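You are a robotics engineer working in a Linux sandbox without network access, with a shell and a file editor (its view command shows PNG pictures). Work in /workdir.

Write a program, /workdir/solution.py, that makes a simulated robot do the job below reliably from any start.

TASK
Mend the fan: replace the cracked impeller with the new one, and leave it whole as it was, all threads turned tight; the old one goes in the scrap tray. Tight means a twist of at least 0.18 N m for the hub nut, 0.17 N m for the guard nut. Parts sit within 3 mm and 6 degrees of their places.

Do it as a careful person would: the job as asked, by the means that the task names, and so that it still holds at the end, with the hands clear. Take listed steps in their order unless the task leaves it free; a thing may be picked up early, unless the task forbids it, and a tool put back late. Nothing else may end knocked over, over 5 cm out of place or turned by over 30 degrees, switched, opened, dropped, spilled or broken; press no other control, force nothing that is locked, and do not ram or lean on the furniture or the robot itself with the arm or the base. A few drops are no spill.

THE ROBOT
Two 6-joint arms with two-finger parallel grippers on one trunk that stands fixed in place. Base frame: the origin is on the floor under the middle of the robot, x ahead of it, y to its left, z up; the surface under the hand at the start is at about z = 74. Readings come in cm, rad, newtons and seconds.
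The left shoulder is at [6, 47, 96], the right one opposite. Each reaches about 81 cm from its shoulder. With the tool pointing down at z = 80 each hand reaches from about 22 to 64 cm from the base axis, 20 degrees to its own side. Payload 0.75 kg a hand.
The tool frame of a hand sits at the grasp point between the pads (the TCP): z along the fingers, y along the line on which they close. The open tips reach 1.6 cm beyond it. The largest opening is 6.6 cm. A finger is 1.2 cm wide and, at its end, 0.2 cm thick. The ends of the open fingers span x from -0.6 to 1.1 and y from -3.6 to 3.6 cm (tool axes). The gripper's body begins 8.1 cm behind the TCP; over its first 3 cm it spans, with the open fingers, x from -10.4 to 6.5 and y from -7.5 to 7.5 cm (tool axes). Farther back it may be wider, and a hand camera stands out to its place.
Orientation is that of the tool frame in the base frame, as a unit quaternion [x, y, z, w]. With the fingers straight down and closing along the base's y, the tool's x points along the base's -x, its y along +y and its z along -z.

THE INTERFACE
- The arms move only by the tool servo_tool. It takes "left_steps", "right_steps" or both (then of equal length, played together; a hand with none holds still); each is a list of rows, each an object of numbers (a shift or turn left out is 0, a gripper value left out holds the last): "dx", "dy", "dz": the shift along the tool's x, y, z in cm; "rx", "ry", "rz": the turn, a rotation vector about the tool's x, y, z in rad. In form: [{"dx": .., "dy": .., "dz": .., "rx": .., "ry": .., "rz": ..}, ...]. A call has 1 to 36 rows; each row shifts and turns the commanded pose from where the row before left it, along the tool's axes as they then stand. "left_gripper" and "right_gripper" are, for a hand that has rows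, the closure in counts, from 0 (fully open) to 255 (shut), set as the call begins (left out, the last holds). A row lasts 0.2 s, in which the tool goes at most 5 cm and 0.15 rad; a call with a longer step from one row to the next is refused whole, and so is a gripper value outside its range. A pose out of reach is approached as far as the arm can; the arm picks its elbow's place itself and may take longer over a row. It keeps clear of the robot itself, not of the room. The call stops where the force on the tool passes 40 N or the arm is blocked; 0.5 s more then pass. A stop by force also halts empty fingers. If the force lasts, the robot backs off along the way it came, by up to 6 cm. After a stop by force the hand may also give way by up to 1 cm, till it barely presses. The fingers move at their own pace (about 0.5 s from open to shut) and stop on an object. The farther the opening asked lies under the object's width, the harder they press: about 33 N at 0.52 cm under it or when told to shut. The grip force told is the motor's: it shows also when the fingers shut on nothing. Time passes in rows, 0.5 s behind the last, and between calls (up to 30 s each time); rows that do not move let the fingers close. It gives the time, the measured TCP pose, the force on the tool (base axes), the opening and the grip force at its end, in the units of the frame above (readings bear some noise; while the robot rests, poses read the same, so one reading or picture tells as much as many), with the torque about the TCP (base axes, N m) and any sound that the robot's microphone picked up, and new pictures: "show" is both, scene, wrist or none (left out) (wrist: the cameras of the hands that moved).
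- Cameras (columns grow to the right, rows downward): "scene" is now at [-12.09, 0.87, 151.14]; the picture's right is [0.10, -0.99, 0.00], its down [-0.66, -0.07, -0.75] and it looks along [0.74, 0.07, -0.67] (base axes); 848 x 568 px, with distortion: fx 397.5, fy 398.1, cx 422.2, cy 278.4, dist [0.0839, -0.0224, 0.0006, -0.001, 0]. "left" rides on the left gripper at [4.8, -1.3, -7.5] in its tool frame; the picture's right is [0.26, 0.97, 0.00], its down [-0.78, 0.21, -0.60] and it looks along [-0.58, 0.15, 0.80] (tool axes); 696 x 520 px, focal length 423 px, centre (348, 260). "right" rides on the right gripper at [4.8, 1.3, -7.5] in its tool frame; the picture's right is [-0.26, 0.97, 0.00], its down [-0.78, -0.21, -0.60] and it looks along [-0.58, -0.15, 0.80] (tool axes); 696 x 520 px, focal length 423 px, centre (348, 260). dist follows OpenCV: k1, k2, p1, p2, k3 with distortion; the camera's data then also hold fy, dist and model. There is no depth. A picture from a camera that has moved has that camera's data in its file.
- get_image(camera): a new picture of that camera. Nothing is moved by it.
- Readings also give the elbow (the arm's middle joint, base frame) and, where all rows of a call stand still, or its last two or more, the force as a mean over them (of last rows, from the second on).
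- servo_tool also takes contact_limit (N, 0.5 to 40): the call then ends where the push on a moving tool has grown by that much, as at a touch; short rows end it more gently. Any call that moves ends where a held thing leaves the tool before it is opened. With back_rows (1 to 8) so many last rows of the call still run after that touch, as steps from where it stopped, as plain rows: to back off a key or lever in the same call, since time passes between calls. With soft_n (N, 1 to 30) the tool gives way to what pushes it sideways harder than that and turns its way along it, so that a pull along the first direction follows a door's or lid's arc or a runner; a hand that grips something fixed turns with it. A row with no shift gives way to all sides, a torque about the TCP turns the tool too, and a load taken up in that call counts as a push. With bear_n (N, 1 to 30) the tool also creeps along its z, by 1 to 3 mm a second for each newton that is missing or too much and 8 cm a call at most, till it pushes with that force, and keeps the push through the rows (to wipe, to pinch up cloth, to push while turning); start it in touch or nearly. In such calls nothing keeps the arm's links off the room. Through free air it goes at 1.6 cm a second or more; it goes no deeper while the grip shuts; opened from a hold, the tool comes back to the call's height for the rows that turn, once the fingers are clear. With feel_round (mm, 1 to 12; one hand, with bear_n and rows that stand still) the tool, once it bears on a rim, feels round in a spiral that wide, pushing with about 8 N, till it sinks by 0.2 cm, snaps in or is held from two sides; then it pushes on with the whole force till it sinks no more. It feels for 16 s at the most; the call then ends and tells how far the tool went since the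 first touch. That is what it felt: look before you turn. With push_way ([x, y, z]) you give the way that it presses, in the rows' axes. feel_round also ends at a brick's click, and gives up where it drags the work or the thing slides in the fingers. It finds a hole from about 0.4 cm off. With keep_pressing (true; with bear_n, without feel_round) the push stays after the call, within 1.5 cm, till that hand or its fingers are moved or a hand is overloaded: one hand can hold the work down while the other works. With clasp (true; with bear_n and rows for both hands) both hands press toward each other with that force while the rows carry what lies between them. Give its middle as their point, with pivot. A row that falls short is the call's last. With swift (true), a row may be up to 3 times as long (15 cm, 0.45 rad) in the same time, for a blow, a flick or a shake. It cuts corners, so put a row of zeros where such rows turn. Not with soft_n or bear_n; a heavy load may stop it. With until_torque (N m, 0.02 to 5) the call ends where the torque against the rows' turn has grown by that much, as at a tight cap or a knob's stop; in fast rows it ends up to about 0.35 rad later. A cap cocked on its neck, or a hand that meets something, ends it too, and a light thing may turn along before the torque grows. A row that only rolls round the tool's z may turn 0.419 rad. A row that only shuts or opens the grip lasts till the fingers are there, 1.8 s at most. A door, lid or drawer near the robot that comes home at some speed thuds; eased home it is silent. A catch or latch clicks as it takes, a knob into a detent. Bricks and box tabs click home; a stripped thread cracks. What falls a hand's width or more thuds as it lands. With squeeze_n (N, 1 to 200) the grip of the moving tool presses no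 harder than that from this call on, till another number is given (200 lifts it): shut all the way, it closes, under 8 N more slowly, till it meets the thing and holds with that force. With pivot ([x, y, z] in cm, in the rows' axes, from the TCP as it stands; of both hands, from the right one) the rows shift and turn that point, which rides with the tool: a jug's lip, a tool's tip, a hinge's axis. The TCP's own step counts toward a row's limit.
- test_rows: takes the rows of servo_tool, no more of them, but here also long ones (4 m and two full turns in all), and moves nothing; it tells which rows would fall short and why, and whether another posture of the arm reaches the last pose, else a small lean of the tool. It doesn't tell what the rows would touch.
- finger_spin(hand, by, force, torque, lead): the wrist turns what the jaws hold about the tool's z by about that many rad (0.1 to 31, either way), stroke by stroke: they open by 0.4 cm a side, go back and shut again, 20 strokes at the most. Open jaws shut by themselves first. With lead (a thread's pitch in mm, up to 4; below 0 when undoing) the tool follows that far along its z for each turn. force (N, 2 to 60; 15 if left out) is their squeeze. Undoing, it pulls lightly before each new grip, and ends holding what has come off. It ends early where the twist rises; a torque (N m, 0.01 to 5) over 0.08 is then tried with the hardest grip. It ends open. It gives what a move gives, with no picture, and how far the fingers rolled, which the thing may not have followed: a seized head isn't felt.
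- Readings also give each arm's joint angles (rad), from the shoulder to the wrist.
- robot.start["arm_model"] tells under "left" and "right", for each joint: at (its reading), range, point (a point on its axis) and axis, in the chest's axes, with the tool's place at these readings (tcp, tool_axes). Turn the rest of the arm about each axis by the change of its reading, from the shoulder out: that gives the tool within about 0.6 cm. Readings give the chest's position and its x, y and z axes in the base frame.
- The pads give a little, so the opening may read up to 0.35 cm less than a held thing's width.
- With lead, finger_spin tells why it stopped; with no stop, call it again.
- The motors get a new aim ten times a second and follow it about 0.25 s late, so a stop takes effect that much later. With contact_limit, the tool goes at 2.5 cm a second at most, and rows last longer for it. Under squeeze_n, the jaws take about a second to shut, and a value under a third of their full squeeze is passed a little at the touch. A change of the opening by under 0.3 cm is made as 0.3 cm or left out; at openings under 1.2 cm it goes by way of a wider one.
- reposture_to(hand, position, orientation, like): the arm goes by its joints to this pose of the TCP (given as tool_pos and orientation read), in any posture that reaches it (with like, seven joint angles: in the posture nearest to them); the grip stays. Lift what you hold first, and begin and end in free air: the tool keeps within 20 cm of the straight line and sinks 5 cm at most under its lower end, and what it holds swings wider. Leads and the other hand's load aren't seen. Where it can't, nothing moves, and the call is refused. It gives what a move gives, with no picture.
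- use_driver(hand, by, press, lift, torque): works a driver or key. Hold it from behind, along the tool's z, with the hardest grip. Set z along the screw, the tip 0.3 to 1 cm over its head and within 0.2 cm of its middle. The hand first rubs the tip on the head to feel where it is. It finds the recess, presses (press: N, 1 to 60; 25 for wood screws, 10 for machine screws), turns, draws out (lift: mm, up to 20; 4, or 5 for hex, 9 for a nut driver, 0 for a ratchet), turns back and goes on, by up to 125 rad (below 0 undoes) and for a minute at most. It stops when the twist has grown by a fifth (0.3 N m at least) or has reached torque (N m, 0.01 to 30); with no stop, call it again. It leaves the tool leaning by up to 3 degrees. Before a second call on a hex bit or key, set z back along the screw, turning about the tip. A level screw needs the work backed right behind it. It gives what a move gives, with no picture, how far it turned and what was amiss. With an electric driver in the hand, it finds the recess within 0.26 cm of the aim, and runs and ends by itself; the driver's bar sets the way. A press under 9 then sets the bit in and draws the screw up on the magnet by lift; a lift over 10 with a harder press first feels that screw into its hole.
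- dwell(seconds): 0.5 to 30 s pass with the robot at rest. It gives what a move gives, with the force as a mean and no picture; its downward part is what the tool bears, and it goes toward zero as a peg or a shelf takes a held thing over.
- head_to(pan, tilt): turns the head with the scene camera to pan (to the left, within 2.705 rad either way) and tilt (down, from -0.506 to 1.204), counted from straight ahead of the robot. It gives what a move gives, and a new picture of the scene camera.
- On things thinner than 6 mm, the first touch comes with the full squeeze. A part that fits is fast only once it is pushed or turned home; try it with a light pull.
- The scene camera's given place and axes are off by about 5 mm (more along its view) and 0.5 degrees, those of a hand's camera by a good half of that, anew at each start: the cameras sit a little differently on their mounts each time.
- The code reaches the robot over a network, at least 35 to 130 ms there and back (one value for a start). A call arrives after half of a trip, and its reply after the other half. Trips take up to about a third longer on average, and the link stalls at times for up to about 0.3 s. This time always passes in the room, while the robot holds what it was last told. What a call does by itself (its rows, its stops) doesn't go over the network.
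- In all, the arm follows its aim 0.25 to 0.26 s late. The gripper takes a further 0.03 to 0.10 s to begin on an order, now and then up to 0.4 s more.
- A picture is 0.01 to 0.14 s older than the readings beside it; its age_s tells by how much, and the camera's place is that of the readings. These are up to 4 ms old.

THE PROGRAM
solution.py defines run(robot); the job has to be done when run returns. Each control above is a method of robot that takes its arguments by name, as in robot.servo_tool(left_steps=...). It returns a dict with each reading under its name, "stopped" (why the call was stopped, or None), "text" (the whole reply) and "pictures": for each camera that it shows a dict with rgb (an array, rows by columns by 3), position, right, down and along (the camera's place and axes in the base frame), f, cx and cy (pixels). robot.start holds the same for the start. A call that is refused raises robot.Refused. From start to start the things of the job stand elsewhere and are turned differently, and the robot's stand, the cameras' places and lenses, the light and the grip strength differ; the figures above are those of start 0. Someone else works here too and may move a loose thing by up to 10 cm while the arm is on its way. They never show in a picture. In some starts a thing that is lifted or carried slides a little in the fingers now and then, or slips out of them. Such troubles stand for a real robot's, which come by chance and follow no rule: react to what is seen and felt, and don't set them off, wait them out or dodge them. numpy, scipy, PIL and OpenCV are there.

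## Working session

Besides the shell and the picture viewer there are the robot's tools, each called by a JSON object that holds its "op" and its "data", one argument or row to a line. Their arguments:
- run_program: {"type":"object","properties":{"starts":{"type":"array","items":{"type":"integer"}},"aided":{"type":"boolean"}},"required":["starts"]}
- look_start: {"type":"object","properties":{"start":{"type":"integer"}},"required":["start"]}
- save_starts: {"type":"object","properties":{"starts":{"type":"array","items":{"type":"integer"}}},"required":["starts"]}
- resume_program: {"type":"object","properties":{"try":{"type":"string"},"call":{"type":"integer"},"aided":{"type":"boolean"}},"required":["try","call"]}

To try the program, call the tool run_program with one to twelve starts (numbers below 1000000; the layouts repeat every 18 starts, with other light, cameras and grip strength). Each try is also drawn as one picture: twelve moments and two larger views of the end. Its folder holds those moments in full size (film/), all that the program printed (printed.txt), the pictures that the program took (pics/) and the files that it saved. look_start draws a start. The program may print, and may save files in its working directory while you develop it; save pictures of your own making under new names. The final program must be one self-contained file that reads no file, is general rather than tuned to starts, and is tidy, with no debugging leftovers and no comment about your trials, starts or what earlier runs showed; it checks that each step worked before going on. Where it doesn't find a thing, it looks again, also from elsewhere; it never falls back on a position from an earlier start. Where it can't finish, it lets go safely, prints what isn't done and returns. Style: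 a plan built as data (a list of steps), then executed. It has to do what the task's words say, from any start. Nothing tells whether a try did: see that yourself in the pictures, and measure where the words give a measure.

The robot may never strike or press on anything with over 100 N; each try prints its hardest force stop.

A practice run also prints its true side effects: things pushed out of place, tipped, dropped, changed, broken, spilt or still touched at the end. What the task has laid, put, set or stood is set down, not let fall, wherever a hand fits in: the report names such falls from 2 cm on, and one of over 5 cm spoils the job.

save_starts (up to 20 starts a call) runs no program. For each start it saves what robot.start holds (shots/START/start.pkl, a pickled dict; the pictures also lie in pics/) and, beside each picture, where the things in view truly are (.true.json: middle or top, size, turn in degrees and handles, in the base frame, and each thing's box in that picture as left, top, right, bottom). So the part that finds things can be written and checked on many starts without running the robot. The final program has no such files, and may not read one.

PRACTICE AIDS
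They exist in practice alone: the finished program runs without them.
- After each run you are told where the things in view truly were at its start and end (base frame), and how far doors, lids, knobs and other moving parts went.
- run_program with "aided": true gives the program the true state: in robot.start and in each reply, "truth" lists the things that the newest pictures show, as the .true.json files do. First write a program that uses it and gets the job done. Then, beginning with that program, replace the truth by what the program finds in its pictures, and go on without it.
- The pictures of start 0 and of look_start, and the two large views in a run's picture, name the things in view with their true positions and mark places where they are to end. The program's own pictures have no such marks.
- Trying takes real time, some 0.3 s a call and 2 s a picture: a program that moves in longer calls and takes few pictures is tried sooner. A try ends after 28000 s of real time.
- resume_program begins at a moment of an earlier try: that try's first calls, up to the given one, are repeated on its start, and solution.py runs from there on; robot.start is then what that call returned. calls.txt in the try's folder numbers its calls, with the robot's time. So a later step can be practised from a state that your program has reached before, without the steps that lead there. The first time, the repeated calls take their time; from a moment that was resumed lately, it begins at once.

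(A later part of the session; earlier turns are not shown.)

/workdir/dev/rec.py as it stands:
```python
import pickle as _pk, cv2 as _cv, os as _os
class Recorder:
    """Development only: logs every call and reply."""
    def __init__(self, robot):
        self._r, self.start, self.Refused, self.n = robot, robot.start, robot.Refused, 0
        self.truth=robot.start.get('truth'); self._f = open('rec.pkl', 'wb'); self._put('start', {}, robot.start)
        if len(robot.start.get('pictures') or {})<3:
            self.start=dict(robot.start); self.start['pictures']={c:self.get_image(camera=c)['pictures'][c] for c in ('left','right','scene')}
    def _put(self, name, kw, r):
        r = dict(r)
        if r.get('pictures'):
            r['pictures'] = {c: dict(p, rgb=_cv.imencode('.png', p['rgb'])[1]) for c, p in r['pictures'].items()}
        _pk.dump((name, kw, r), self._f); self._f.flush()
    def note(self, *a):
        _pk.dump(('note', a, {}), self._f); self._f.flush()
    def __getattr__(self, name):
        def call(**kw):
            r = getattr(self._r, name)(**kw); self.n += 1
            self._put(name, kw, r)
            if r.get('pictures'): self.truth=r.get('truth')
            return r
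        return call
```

```bash
cd /workdir && cat mk2.sh && wc -l src/*.py && cat dev/xd.py
```

```text
#!/bin/bash
# mk2.sh [-r RUN/state.pkl] [-s STOP] [extra.py] : development build;  mk2.sh final : the real file
cd /workdir
real() { first=1; for f in src/p[1-9]*.py; do [ $first = 1 ] || printf '\n\n'; first=0; cat $f; done; }
if [ "$1" = final ]; then real > solution.py; else
R=None; S=None
while getopts r:s: o; do case $o in r) R="'$OPTARG'";; s) S=$OPTARG;; esac; done; shift $((OPTIND-1))
{ cat dev/rec.py; real; echo "RESUME, STOP = $R, $S"; cat dev/wrap.py "$@"; } > solution.py; fi
python3 -c "import solution"
   73 src/p1_geometry.py
  275 src/p2_vision.py
  189 src/p3_shapes.py
  275 src/p4_hand.py
  129 src/p5_survey.py
  454 src/p6_bench.py
  602 src/p7_job.py
 1997 total
_set = Job.set_nut
def _set2(self, nut, slack, limit=np.inf, tight=0.0):
    _TW.clear(); t = _set(self, nut, slack, limit, tight)
    if nut in self.nuts: print('n%d[%s]%.0f/%s' % (self.nuts.index(nut), ' '.join('%.0f:%.0f' % (s, 100 * w) for s, w in _TW if w > 0.2 and (s < -8 or s > 5)), np.degrees(nut.slack), phase(self, nut)), end=' ')
    return t
Job.set_nut = _set2
_wind = Job.wind_guard
def _wind2(self, sense):
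    gauge(self, 'before'); _wind(self, sense); gauge(self, 'wind%+d' % sense); print('W%+d' % sense, end=' ')
Job.wind_guard = _wind2
def experiment(job, plan):
    for k in (0, 1):
        c = job.nuts[k].corner; job.feel_corners(k); print('corner %.1f' % np.degrees(job.nuts[k].corner)); job.nuts[k].corner = c; job.nuts[k].wait = SHORT_OF_SEAT
    for cycle in range(2):
        job.carry_out(plan[:1]); gauge(job, 'home')
        if cycle == 0:
            for _ in range(2):
                if job.attempt(job.raise_guard_nuts): break
            print()
            job.feel_corners(2); print('corner %.1f' % np.degrees(job.nuts[2].corner)); job.nuts[2].corner = 0; job.nuts[2].wait = SHORT_OF_SEAT
```

```bash
cd /workdir && cat src/p7_job.py
```

```text
# ---------------------------------------------------------------- the job

THREAD = 6 * TURN - 3 * DEGREE       # from where a thread takes to where its nut bears
# A guard nut's neck has eight corners. Near the seat they jam on the spoke beside it unless the guard lies away from that nut,
# and one seated nut clamps the guard. So each nut is started at such an angle that it has its last corner behind it
# a little short of the seat, and there it waits until the guard has been centred between all three.
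CORNERS, START_ANGLE, CATCH_RANGE, LONGEST_WAIT = TURN / 8, 18 * DEGREE, 280 * DEGREE, 21 * DEGREE
TIGHT = 0.31                         # N m as read at the wrist, whose friction is part of the reading
ROCKING_SLIDE = 4.5                  # how far the fan slides when its guard is rocked
HUB_BORE = pose((-0.11, 0, 0))       # where the held hub nut's bore lies from the middle of its outline
LEANING_ROLL = 2.7                   # the wrist's roll at which a leaning hand has its camera on top
TRIES = 6


class Job(Bench):
    def __init__(self, robot):
        super().__init__(robot)
        self.home = self.charted_tray = None
        self.jams = 0
        self.aside = 0.5                                     # where a nut first touches its stud, by turns to either side

    # ---- getting ready

    def calibrate(self):
        for hand in (self.right, self.left):
            self.rest(hand)
            hand.calibrate()

    def take_stock(self):
        view, self.new.pose = self.seek(spot_impeller, "new impeller")
        self.tray = spot_tray(view)
        if self.tray is None:
            self.tray = self.seek(spot_tray, "scrap tray")[1]

    def make_room(self, rocking=None):
        """Draws the fan to where the arms reach it, with room for it to slide when the guard is rocked away from a nut."""
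        view, seen = self.seek(spot_fan, "fan")
        self.fan, self.free = seen, free_table(view, seen)
        self.tall = (ndimage.binary_opening(~self.free, iterations=3) & (GRID[..., 0] > 50)
                     & (distance_from(self.new.pose[:3, 3]) > 12) & (distance_from(self.tray[:3, 3]) > 17))
        self.find_fan(self.left)
        self.skew = (self.fan - seen)[:3, 3]
        if length(self.skew[:2]) > 4:
            raise Trouble("the fan has been moved")
        self.home = self.fan if self.home is None else self.home
        slide = None if rocking is None else -ROCKING_SLIDE * (seen @ post(rocking))[:3, 0]
        shift = working_shift(self.free, seen, (self.left.shoulder - self.skew[:2], self.right.shoulder), slide)
        self.draw_fan(self.fan[:3, 3] + shift, 0.9)

    # ---- work at the guard's knob

    def straddle_knob(self, bearings, tips=13.4):
        hand = self.left
        bearing = min(bearings, key=lambda a: abs(hand.roll_at(hand.over(self.fan @ spin(a), tips))))
        self.travel(hand, hand.over(self.fan @ spin(bearing), 15.8), GUARD.gape)
        self.sight_fan(hand, 45, turns=(-0.05, 0, 0.05))
        hand.settle(hand.over(self.fan @ spin(bearing), 15.0), 0.2)
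        self.sight_fan(hand)
        hand.settle(hand.over(self.fan @ spin(bearing), tips), 0.12, 3)

    def grip_knob(self, bearings):
        """Grips the knob; gives the commanded pose and the tool's place."""
        hand = self.left
        self.straddle_knob(bearings)
        hand.grip(0)
        self.check_grip(hand, self.guard)
        return hand.aim, hand.tool[:3, 3]

    def leave_knob(self, base, start):
        hand = self.left
        for _ in range(2):
            moved = (hand.tool[:3, 3] - start) * [1, 1, 0]
            hand.play(hand.way(pose(moved) @ base, 0.7))
        self.fan = pose(moved) @ self.fan
        hand.grip(GUARD.gape)
        hand.shift((0, 0, 3), 1.5)
        self.sight_fan(hand, 45, turns=(-0.1, -0.05, 0, 0.05, 0.1))

    def draw_fan(self, goal, within):
        hand = self.left
        for attempt in range(4):
            if length((goal - self.fan[:3, 3])[:2]) < within * (1 + attempt / 2):
                return
            base, start = self.grip_knob(np.arange(6) * TURN / 6)
            by = goal - self.fan[:3, 3]
            for _ in range(30):
                moved = hand.tool[:3, 3] - start
                rest = (by - moved) * [1, 1, 0]
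                if length(rest) < 0.3 or length(((hand.aim - base)[:3, 3] - moved)[:2]) > 5:
                    break
                hand.shift(rest * min(1, 1.8 / length(rest)) + UP * np.clip(0.03 * (hand.force[2] + 2), -0.3, 0.3), 0.6)
            self.leave_knob(base, start)
        raise Trouble("the fan doesn't slide")

    def rock_guard(self, k):
        """Walks the guard away from a nut that still clamps it."""
        hand = self.left
        base, start = self.grip_knob((k * THIRD, k * THIRD + np.pi))
        axes = (self.fan @ post(k))[:3, :3]
        for _ in range(3):
            away = axes[:, 0] @ (hand.tool[:3, 3] - start) - 2.5
            for side, up in ((0, 0), (1.2, 1.3), (0, 0), (-1.2, 1.3)):
                hand.play(hand.way(pose(axes @ (away, side, up)) @ base, 0.7))
                hand.grip(0)
        hand.play(hand.way(pose(axes @ (away, 0, 0)) @ base, 0.7))
        self.leave_knob(base, start)

    def push_guard(self, k, sense=-1):
        """Pushes the unclamped guard away from a nut or towards it, with one finger on its knob."""
        hand = self.left
        self.straddle_knob((k * THIRD + np.pi / 2, k * THIRD - np.pi / 2), 13.5)
        base, start, away = hand.aim, hand.tool[:3, 3], sense * (self.fan @ post(k))[:3, 0]
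        for push in np.arange(0.3, 2.8, 0.3):
            hand.play([pose(push * away) @ base])
            if (hand.tool[:3, 3] - start) @ away > 1.05:
                break
        hand.play([pose(push * share * away) @ base for share in (0.6, 0.3, 0.2)])
        hand.shift((0, 0, 4))

    def wind_guard(self, sense):
        """Twists the knob and leads it round in circles the other way: the guard rolls between the nuts until it bears on all three."""
        hand, rows = self.left, np.arange(36)
        base, start = self.grip_knob(np.arange(6) * TURN / 6)
        radii, twists = np.interp(rows, (-1, 2, 22, 35), (0, 1.4, 1.4, 0)), np.interp(rows, (-1, 2, 35), (0, 0.08, 0.16))
        hand.play([pose(radii[i] * spin(-sense * i * TURN / 9)[:3, 0]) @ base @ spin(-sense * twists[i]) for i in rows])
        self.leave_knob(hand.aim, start)

    # ---- turning nuts

    def grip_height(self, nut):
        """The tips stay over the guard's wires."""
        return max(nut.tips, 12.1 - nut.place[2, 3]) if nut.kind is GUARD_NUT else nut.tips

    def straddle(self, nut, roll):
        hand = self.left
        self.travel(hand, hand.over(self.fan @ nut.place, 4, roll), nut.gape)
        self.sight_fan(hand, 45, turns=(-0.05, 0, 0.05))
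        nut.pose = self.fan @ nut.place
        self.centre(hand, nut, nut.top + 0.55, 0.2, roll)
        self.centre(hand, nut, self.grip_height(nut), 0.15, roll)

    def release(self, nut):
        self.left.grip(nut.gape)
        self.sight(self.left, nut)
        self.left.shift((0, 0, 3.5))

    def regrip(self, nut, roll):
        hand = self.left
        rise = (self.grasp(hand, nut, self.grip_height(nut)) - hand.tool)[2, 3]
        hand.roll(roll, np.clip(rise, -0.1, 0.1), nut.gape)
        self.centre(hand, nut, self.grip_height(nut), 0.22, roll, there=True)

    def stroke(self, nut, by, shut=True):
        """Turns a nut anticlockwise by this much, following its thread; gives the twist against that."""
        hand, before = self.left, self.left.wrist
        hand.roll(hand.roll_at(hand.aim) - by, PITCH * by / TURN, 0 if shut else None)
        self.check_grip(hand, nut)
        by, twist = before - hand.wrist, -np.sign(by) * hand.torque[2]
        nut.angle += by
        nut.pose = nut.pose @ pose((0, 0, PITCH * by / TURN), (0, 0, by))
        return twist

    def creep(self, nut, goal, limit):
        """Turns a gripped nut to an angle in small steps, unless it stalls or the twist passes a limit; gives the greatest twist of late."""
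        hand, sense = self.left, np.sign(goal - nut.angle)
        twists, stalled = [0.0], 0
        while sense * (goal - nut.angle) > DEGREE and twists[-1] < limit and stalled < 9:
            if sense * hand.wrist < 0.05 - ROLL_LIMIT:
                self.regrip(nut, sense * ROLL_LIMIT)
                hand.grip(0)
            before = nut.angle
            careful = twists[-1] > 0.15 or abs(nut.slack) < 15 * DEGREE or limit < 0.3
            twists.append(self.stroke(nut, sense * min(0.06 if careful else 0.16, sense * (goal - nut.angle)), False))
            if max(twists[-2:]) > 0.22 and nut.kind is GUARD_NUT:     # the pads may slip: go by the ridges
                nut.angle = before + 0.6 * (nut.angle - before)
                self.sight(hand, nut, 0)
            nut.easy = nut.angle if twists[-1] < 0.15 else nut.easy
            moves = sense * (nut.angle - before) > 0.02 and nut.kind is GUARD_NUT
            stalled = stalled + 1 if twists[-1] > 0.2 and not moves else 0
        return max(twists[-9:])

    def spin_to(self, nut, goal):
        """Turns a straddled nut, clear of its seat, to an angle by whole strokes; ends with it gripped."""
        hand, sense = self.left, np.sign(goal - nut.angle)
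        while sense * (goal - nut.angle) > 10 * DEGREE:
            if ROLL_LIMIT + sense * hand.wrist < 0.3:
                self.regrip(nut, sense * ROLL_LIMIT)
            if self.stroke(nut, sense * min(sense * (goal - nut.angle), ROLL_LIMIT + sense * hand.roll_at(hand.aim))) > 0.3:
                raise Trouble("the %s turns hard" % nut.name)

    def slacken(self, k):
        hand, nut = self.left, self.nuts[k]
        for _ in range(5):
            self.straddle(nut, ROLL_LIMIT)
            if nut.slack < CATCH_RANGE:
                hand.grip(0)
                self.creep(nut, nut.snug + CATCH_RANGE, np.inf)
            if nut.slack > CATCH_RANGE - 2 * DEGREE:
                self.spin_to(nut, nut.snug + 1.8 * TURN)
                return self.release(nut)
            self.release(nut)
            self.make_room(k)
            self.rock_guard(k)
        raise Trouble("a guard nut stays caught")

    def unscrew(self, nut):
        hand = self.left
        if not nut.fitted:
            return
        self.straddle(nut, ROLL_LIMIT)
        if nut.slack < 0.5:
            hand.grip(0)
            self.creep(nut, nut.snug + 0.5, np.inf)
        self.spin_to(nut, nut.snug + 6.3 * TURN)
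        while nut.slack < 10 * TURN:
            if hand.opening > nut.width + 0.3:
                hand.grip(0)
            if self.lift(hand, nut, 2.4, 0.3, 6):
                return
            self.spin_to(nut, nut.angle + 1.9 * ROLL_LIMIT)
        raise Trouble("the %s doesn't come off" % nut.name)

    def take_off_nut(self, k):
        nut = self.hub_nut if k is None else self.nuts[k]
        self.unscrew(nut)
        self.park(nut)

    # ---- guard and impellers off

    def take_off_guard(self):
        hand, part = self.left, self.guard
        if part.fitted:
            self.bearing = min(np.pi + np.arange(3) * THIRD, key=lambda a: abs(hand.roll_at(hand.over(self.fan @ spin(a), 15))))
            self.travel(hand, hand.over(self.fan @ spin(self.bearing), 17), part.gape)
            self.sight_fan(hand, 45, turns=(-0.05, 0, 0.05))
            part.pose = self.fan @ part.seat
            self.pick(hand, part, height=2.8, step=0.4)
        self.park(part)

    def place_in_tray(self, held):
        T = lifted(self.tray, D.tray_floor)
        return T @ spin(self.handy_turn(self.right, self.old, T, held, LEANING_ROLL)[1])

    def find_tray(self):
        """The head finds the tray; the empty hand then looks at it from the posture in which it will bring the impeller."""
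        hand, charted = self.right, self.seek(spot_tray, "scrap tray")[1]
        if hand.load:
            self.tray = pose((charted - self.charted_tray)[:3, 3]) @ self.tray
        else:
            self.tray, held = charted, self.coming_hold(hand, self.old)
            self.travel(hand, lifted(self.place_in_tray(held), 9) @ inverse(held), WIDEST)
            view = hand.look()
            guess = spot_tray(view)
            fit = refine([(view, tray)], charted if guess is None else guess, (1, 1, 1, 0.03, 0.03, 0.1), (16, 12, 8, 4, 3, 2))
            self.tray = found(fit, "scrap tray")
        self.charted_tray = charted

    def take_off_impeller(self):
        hand, part, fan = self.right, self.old, self.fan
        lean = self.usual_grip(hand, part)[1]
        try:
            self.travel(hand, hand.over(fan, 16, lean=lean), part.gape)
            view = self.sight_fan(hand, 90, turns=(-0.1, -0.05, 0, 0.05, 0.1), lifts=(-1, 0, 1))
            part.pose = best(refine([(view, impeller)], self.fan @ part.seat @ spin(turn), (0.2, 0.2, 0.2, 0.005, 0.005, 0.1))
                             for turn in np.arange(0, TURN / 5, 0.06)).pose
        finally:
            self.fan = fan                                   # it stays as the left arm reads it
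        self.pick(hand, part, lean=lean, height=7.2, step=0.8)

    def scrap_impeller(self):
        hand, part = self.right, self.old
        self.rest(self.left)
        if part.fitted:
            part.pose = self.fan @ part.seat
        elif part.astray:
            self.hunt(hand, part)
        self.find_tray()
        if part.fitted:
            self.take_off_impeller()
        self.take(hand, part)
        T = self.place_in_tray(hand.held)
        self.travel(hand, lifted(T, 7) @ inverse(hand.held))
        self.sight_load(hand)
        hand.poise(lifted(T, 4.6) @ inverse(hand.held), 0.3)
        hand.lower(7.5, 0.3, 6)
        self.sight_load(hand)
        lying = inverse(T) @ hand.tool @ hand.held
        if lying[2, 3] > 1.3 or lying[2, 2] < 0.98:
            raise Trouble("the cracked impeller doesn't get down into the tray")
        self.let_go(hand)
        part.hold = None

    # ---- putting parts on

    def feel_for(self, T, hole, doubt, bite):
        """Taps about the tool's pose T, where a miss has left the best chance, until the load sinks onto its stud."""
        hand, misses = self.left, [0.0]
        places = np.stack(np.meshgrid(*[np.linspace(-3, 3, 61) * doubt] * 2), -1)
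        chance = np.exp(-(places ** 2).sum(2) / 2 / doubt ** 2)
        for _ in range(11):
            aim = places.reshape(-1, 2)[ndimage.gaussian_filter(chance, 8 * hole / doubt).argmax()]
            reached = aim + hand.tap(pose(np.r_[aim, 0]) @ T)[:2]
            if hand.force[2] < 3.5:
                hand.lower(bite + 0.3, max(0.1, bite / 5), 3, T[:3, :3] @ hand.held[:3, :3] @ -UP)
            height = (hand.tool - T)[2, 3]
            if height < max(np.median(misses), 0) - bite:
                return
            misses.append(height)
            chance *= 1 - 0.9 / (1 + (np.linalg.norm(places - reached, axis=2) / hole) ** 6)
        raise Trouble("the %s doesn't find its place" % hand.load.name)

    def push_home(self, part):
        """Lowers the load along its studs or shaft, and lets go once it is seen to lie on its seat."""
        hand, seat = self.left, self.fan @ part.seat
        holes = np.array([post(k)[:3, 3] for k in range(3)]) * (part is self.guard)
        for _ in range(4):
            hand.lower(6, 0.3, 4, -seat[:3, 2])
            self.sight_load(hand)
            lying = inverse(seat) @ hand.tool @ hand.held
            if np.linalg.norm((apply(lying, holes) - holes)[:, :2], axis=1).max() > 0.6:
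                break
            if lying[2, 3] < 0.35 and lying[2, 2] > np.cos(0.045):
                part.fitted = True
                return self.let_go(hand)
            hand.wiggle()
        raise Trouble("the %s doesn't go home" % part.name)

    def bring(self, part, top, gap, doubt):
        """Holds a part with a gap over the top of its studs or shaft; gives the tool's pose for the first tap.

        The part will hide the fan, so the empty hand first looks at that from the same posture.
        """
        hand = self.left

        def goals(held):
            turn = 0 if part is self.guard else self.handy_turn(hand, part, self.fan @ part.seat, held, LEANING_ROLL)[1]
            return lambda height, held: self.fan @ pose((0, 0, top + height), (0, 0, turn)) @ inverse(held)

        self.rest(self.right)
        self.recover(part)
        if hand.load is not part:
            held = self.coming_hold(hand, part)
            goal = goals(held)
            self.travel(hand, goal(3.5, held), part.gape)
            self.sight_fan(hand, 60, turns=(-0.05, 0, 0.05))
            hand.poise(goal(gap, held), 0.2)
            self.sight_fan(hand)
            self.take(hand, part)
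        goal = goals(hand.held)
        self.travel(hand, goal(4, hand.held))
        self.sight_load(hand)
        hand.poise(goal(gap, hand.held))
        self.sight_load(hand)
        self.sight_fan(hand, 18, doubt)
        return goal(0.25, hand.held)

    def fit_impeller(self):
        if not self.new.fitted:
            self.feel_for(self.bring(self.new, D.shaft_top, 1.2, (0.2, 0.2, 0.1, 0.004, 0.004, 0.02)), 0.12, 0.2, 0.9)
            self.push_home(self.new)

    def fit_guard(self):
        if not self.guard.fitted:
            self.feel_for(self.bring(self.guard, D.stud_top, 0.9, (0.15, 0.15, 0.05, 0.003, 0.003, 0.01)), 0.08, 0.13, 0.8)
            self.push_home(self.guard)

    def follow_load(self, nut):
        """Keeps count of a nut's angle while it may still roll between the pads."""
        with suppress(Trouble):
            self.sight_load(self.left)
        nut.pose = self.left.tool @ self.left.held
        nut.angle += wrap(heading(inverse(self.fan @ nut.seat) @ nut.pose) - nut.angle)

    def start_thread(self, nut):
        """Sets a nut on its stud, gives it a turn, and tries with a pull whether the thread has taken."""
        hand, on_post = self.left, nut.kind is GUARD_NUT
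        self.recover(nut)
        self.take(hand, nut)
        top = nut.seat @ pose((0, 0, (D.stud_top if on_post else D.shaft_top) - nut.seat[2, 3]))
        self.travel(hand, hand.carrying(self.fan @ top @ pose((0, 0, 5)), -2.8))
        self.sight_load(hand)
        self.sight_fan(hand, 45, turns=(-0.05, 0, 0.05))
        angle = heading(inverse(self.fan @ top) @ hand.carrying(self.fan @ top, -2.82) @ hand.held)
        angle -= (angle - START_ANGLE - nut.corner) % CORNERS * on_post

        def goal(height):
            return self.fan @ top @ pose((0, 0, height), (0, 0, angle)) @ inverse(hand.held)

        hand.poise(goal(3.5), 0.15)
        view = self.sight_fan(hand, 18, NEAR_DOUBT)
        if on_post:
            rise = pose((0, 0, D.stud_top))
            fit = locate(view, stud, self.fan @ top @ inverse(rise), (0.15, 0.15, 0.001, 1e-4, 1e-4, 1e-4), 9)
            top = inverse(self.fan) @ fit.pose @ rise if fit.support > 0.4 else top
        hand.poise(goal(0.6))
        self.sight_load(hand)
        self.sight_fan(hand, 18, NEAR_DOUBT)
        # A touch beside the hole gives the height, and with it the depth that the picture left in doubt.
        self.aside = -self.aside
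        T = goal(0)
        hand.poise(T @ pose((0, self.aside, -0.45)), 0.15)
        if not hand.lower(1.5, 0.1, 3):
            raise Trouble("the %s doesn't touch its stud" % nut.name)
        ray = (T @ hand.mount)[:3, 3] - (T @ hand.held)[:3, 3]
        self.feel_for(pose(ray * (hand.tool - T)[2, 3] / ray[2]) @ T @ (np.eye(4) if on_post else HUB_BORE), 0.06, 0.11, 0.12)
        self.follow_load(nut)
        nut.snug = nut.angle - THREAD
        for share in (1 / 3, 1 / 2, 1):
            self.stroke(nut, share * (hand.roll_at(hand.aim) - ROLL_LIMIT), False)
            self.follow_load(nut)
        if not hand.pull(2.1, 0.3, 6):
            raise Trouble("the thread of the %s hasn't taken" % nut.name)
        hand.load, nut.fitted = None, True

    def screw_on(self, k):
        """Screws a nut on to short of where it can catch."""
        nut = self.hub_nut if k is None else self.nuts[k]
        if nut.fitted:
            self.straddle(nut, -ROLL_LIMIT)
        else:
            self.start_thread(nut)
        strokes = (nut.slack - CATCH_RANGE) // (2 * ROLL_LIMIT)
        self.spin_to(nut, nut.angle - max(strokes, 0) * 1.99 * ROLL_LIMIT)
        self.release(nut)

    def set_nut(self, nut, slack, limit=np.inf, tight=0.0):
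        """Turns a nut that is near its seat to a slack, unless the twist passes a limit, and on until it is tight; gives the twist."""
        self.straddle(nut, np.sign(slack - nut.slack) * ROLL_LIMIT)
        self.left.grip(0)
        if slack < CATCH_RANGE < nut.slack:
            self.spin_to(nut, nut.snug + CATCH_RANGE)
        twist = self.creep(nut, nut.snug + slack, limit)
        if twist < tight - 0.02:
            twist = self.creep(nut, nut.snug - 2 * TURN, tight)
        self.release(nut)
        return twist

    def tighten_hub_nut(self):
        if self.set_nut(self.hub_nut, -2 * TURN, TIGHT + 0.04) < TIGHT - 0.02:
            raise Trouble("the hub nut doesn't get tight")

    def drive_home(self, nut):
        """Tells whether the twist came from the seat: there it comes where it is due, or gently, and on a corner at once."""
        twist = self.set_nut(nut, -14 * DEGREE, 0.45, TIGHT)
        due, gentle = -24 * DEGREE < nut.slack < -9.5 * DEGREE, nut.easy - nut.angle > 12 * DEGREE
        if gentle and abs(nut.easy - DEGREE - nut.snug) > 8 * DEGREE:
            nut.snug = nut.easy - DEGREE
            return twist > TIGHT - 0.05
        return twist > TIGHT - 0.05 and due

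    def unclamp_guard(self):
        for nut in sorted(self.nuts, key=lambda nut: nut.wait):
            if nut.slack < nut.wait - 1.5 * DEGREE:
                self.set_nut(nut, nut.wait)

    def jammed(self, nut, back):
        """Frees a nut from a corner. As the guard didn't give way, it sat wedged, or a waiting nut clamped it."""
        self.set_nut(nut, max(nut.slack + back, nut.wait))
        for other in self.nuts:
            if other is not nut and other.slack < CORNERS and (nut.slack > 2 * CORNERS or back < 0):
                other.wait = min(other.wait + 2 * DEGREE, LONGEST_WAIT)
        self.unclamp_guard()
        self.wind_guard(-1)
        self.count_jam()

    def count_jam(self):
        self.jams += 1
        for nut in self.nuts:
            nut.counted = nut.counted and self.jams != 3
        raise Trouble("a guard nut jammed")

    def raise_guard_nuts(self):
        """Turns the nuts back to where they can't jam."""
        self.unclamp_guard()
        if all(nut.slack < CORNERS for nut in self.nuts):
            self.wind_guard(-1)
        for k, nut in reversed(list(enumerate(self.nuts))):
            if nut.slack < CATCH_RANGE - 10 * DEGREE:
                self.push_guard(k)
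                self.set_nut(nut, CATCH_RANGE)
                if nut.slack < CATCH_RANGE - 10 * DEGREE:
                    self.jammed(nut, -12 * DEGREE)

    def feel_corners(self, k):
        """Has a neighbour clamp the guard close to a nut; the height at which this then jams tells how far off its corner is."""
        nut, clamp = self.nuts[k], self.nuts[k - 1]
        self.raise_guard_nuts()
        self.push_guard(k, 1)
        if not self.drive_home(clamp) or self.set_nut(nut, THIRD, 0.24) < 0.24:
            raise Trouble("the corners of a guard nut can't be felt")
        error = wrap(nut.angle - np.clip((240 * DEGREE - nut.slack) / 6.5, 0, 11 * DEGREE) - nut.corner, CORNERS)
        self.set_nut(nut, CATCH_RANGE)
        self.set_nut(clamp, CATCH_RANGE)
        nut.corner += error * (abs(error) > 4 * DEGREE)
        nut.counted, nut.wait = True, SHORT_OF_SEAT + DEGREE

    def order_corners(self):
        """Feels for the corners of any nut that has lost count of them, and starts it anew on its thread if they lie wrong."""
        for k, nut in list(enumerate(self.nuts)) * 3:
            if not nut.fitted:
                self.screw_on(k)
            if not nut.counted and all(other.fitted for other in self.nuts):
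                self.feel_corners(k)
            if nut.counted and abs(wrap(nut.snug + THREAD - nut.corner - START_ANGLE, CORNERS)) > 4 * DEGREE:
                self.raise_guard_nuts()
                self.unscrew(nut)
                self.screw_on(k)

    def tighten_guard_nuts(self):
        self.order_corners()
        self.unclamp_guard()
        for k, nut in enumerate(self.nuts):
            if nut.slack > nut.wait + 4 * DEGREE:
                self.push_guard(k)
                self.set_nut(nut, nut.wait, 0.45)
                if nut.slack > nut.wait + 4 * DEGREE:
                    self.jammed(nut, 12 * DEGREE)
        self.wind_guard(1)
        short = [nut for nut in self.nuts if not self.drive_home(nut)]
        for nut in short:
            nut.wait = min(nut.wait + 2.5 * DEGREE, LONGEST_WAIT)
        if short:
            self.count_jam()

    def put_fan_back(self):
        self.draw_fan(self.home[:3, 3], 1.5)
        if abs(wrap(heading(self.fan) - heading(self.home))) > 0.4:
            raise Trouble("the fan stands turned")

    def stand_clear(self):
        for hand in (self.right, self.left):
            self.rest(hand)

    # ---- carrying out the plan

    def back_off(self, afresh):
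        """Gets the hands free of the work and looks at the fan again; for a fresh start the load is set down."""
        for hand in (self.left, self.right):
            if not hand.load and hand.opening < WIDEST - 1.2:
                hand.grip(hand.opening + 0.9)
            if hand.tool[2, 3] < TABLE + 19:
                hand.shift((0, 0, min(6, TABLE + 20 - hand.tool[2, 3])), 1)
        if self.left.load and afresh:
            self.park(self.left.load)
        if self.fan is not None and not self.left.load and not self.right.load:
            self.rest(self.right)
            self.find_fan(self.left)

    def unload(self, hand):
        if hand.load and hand.lower(30, 0.4, 6):
            self.let_go(hand)

    @staticmethod
    def attempt(step, *arguments):
        try:
            step(*arguments)
            return True
        except Exception as trouble:
            print("trouble:", trouble)
            return False

    def carry_out(self, plan):
        for number, (text, step, *arguments) in enumerate(plan):
            for failures in range(1, TRIES + 1):
                if self.attempt(step, self, *arguments):
                    break
                self.attempt(self.back_off, failures % 3 == 0)
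            else:
                for hand in (self.right, self.left):
                    self.attempt(self.unload, hand)
                    self.attempt(self.rest, hand)
                print("not done:", "; ".join(text for text, *_ in plan[number:]))
                return
        print("done: the fan is mended")


PLAN = [
    ("find the hand cameras' places", Job.calibrate),
    ("find the new impeller and the tray", Job.take_stock),
    ("draw the fan within reach", Job.make_room, 2),
    ("slacken the second guard nut", Job.slacken, 1),
    ("slacken the first guard nut", Job.slacken, 0),
    ("rock the guard away from the third nut", Job.rock_guard, 2),
    ("slacken the third guard nut", Job.slacken, 2),
    ("draw the fan between the arms", Job.make_room),
    *[("take off guard nut %d" % (k + 1), Job.take_off_nut, k) for k in range(3)],
    ("take off the guard", Job.take_off_guard),
    ("take off the hub nut", Job.take_off_nut, None),
    ("put the cracked impeller in the scrap tray", Job.scrap_impeller),
    ("fit the new impeller", Job.fit_impeller),
    ("screw on the hub nut", Job.screw_on, None),
    ("tighten the hub nut", Job.tighten_hub_nut),
    ("fit the guard", Job.fit_guard),
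    *[("screw on guard nut %d" % (k + 1), Job.screw_on, k) for k in range(3)],
    ("tighten the guard nuts", Job.tighten_guard_nuts),
    ("put the fan back in its place", Job.put_fan_back),
    ("take the hands clear", Job.stand_clear),
]


def run(robot):
    Job(robot).carry_out(PLAN)
```

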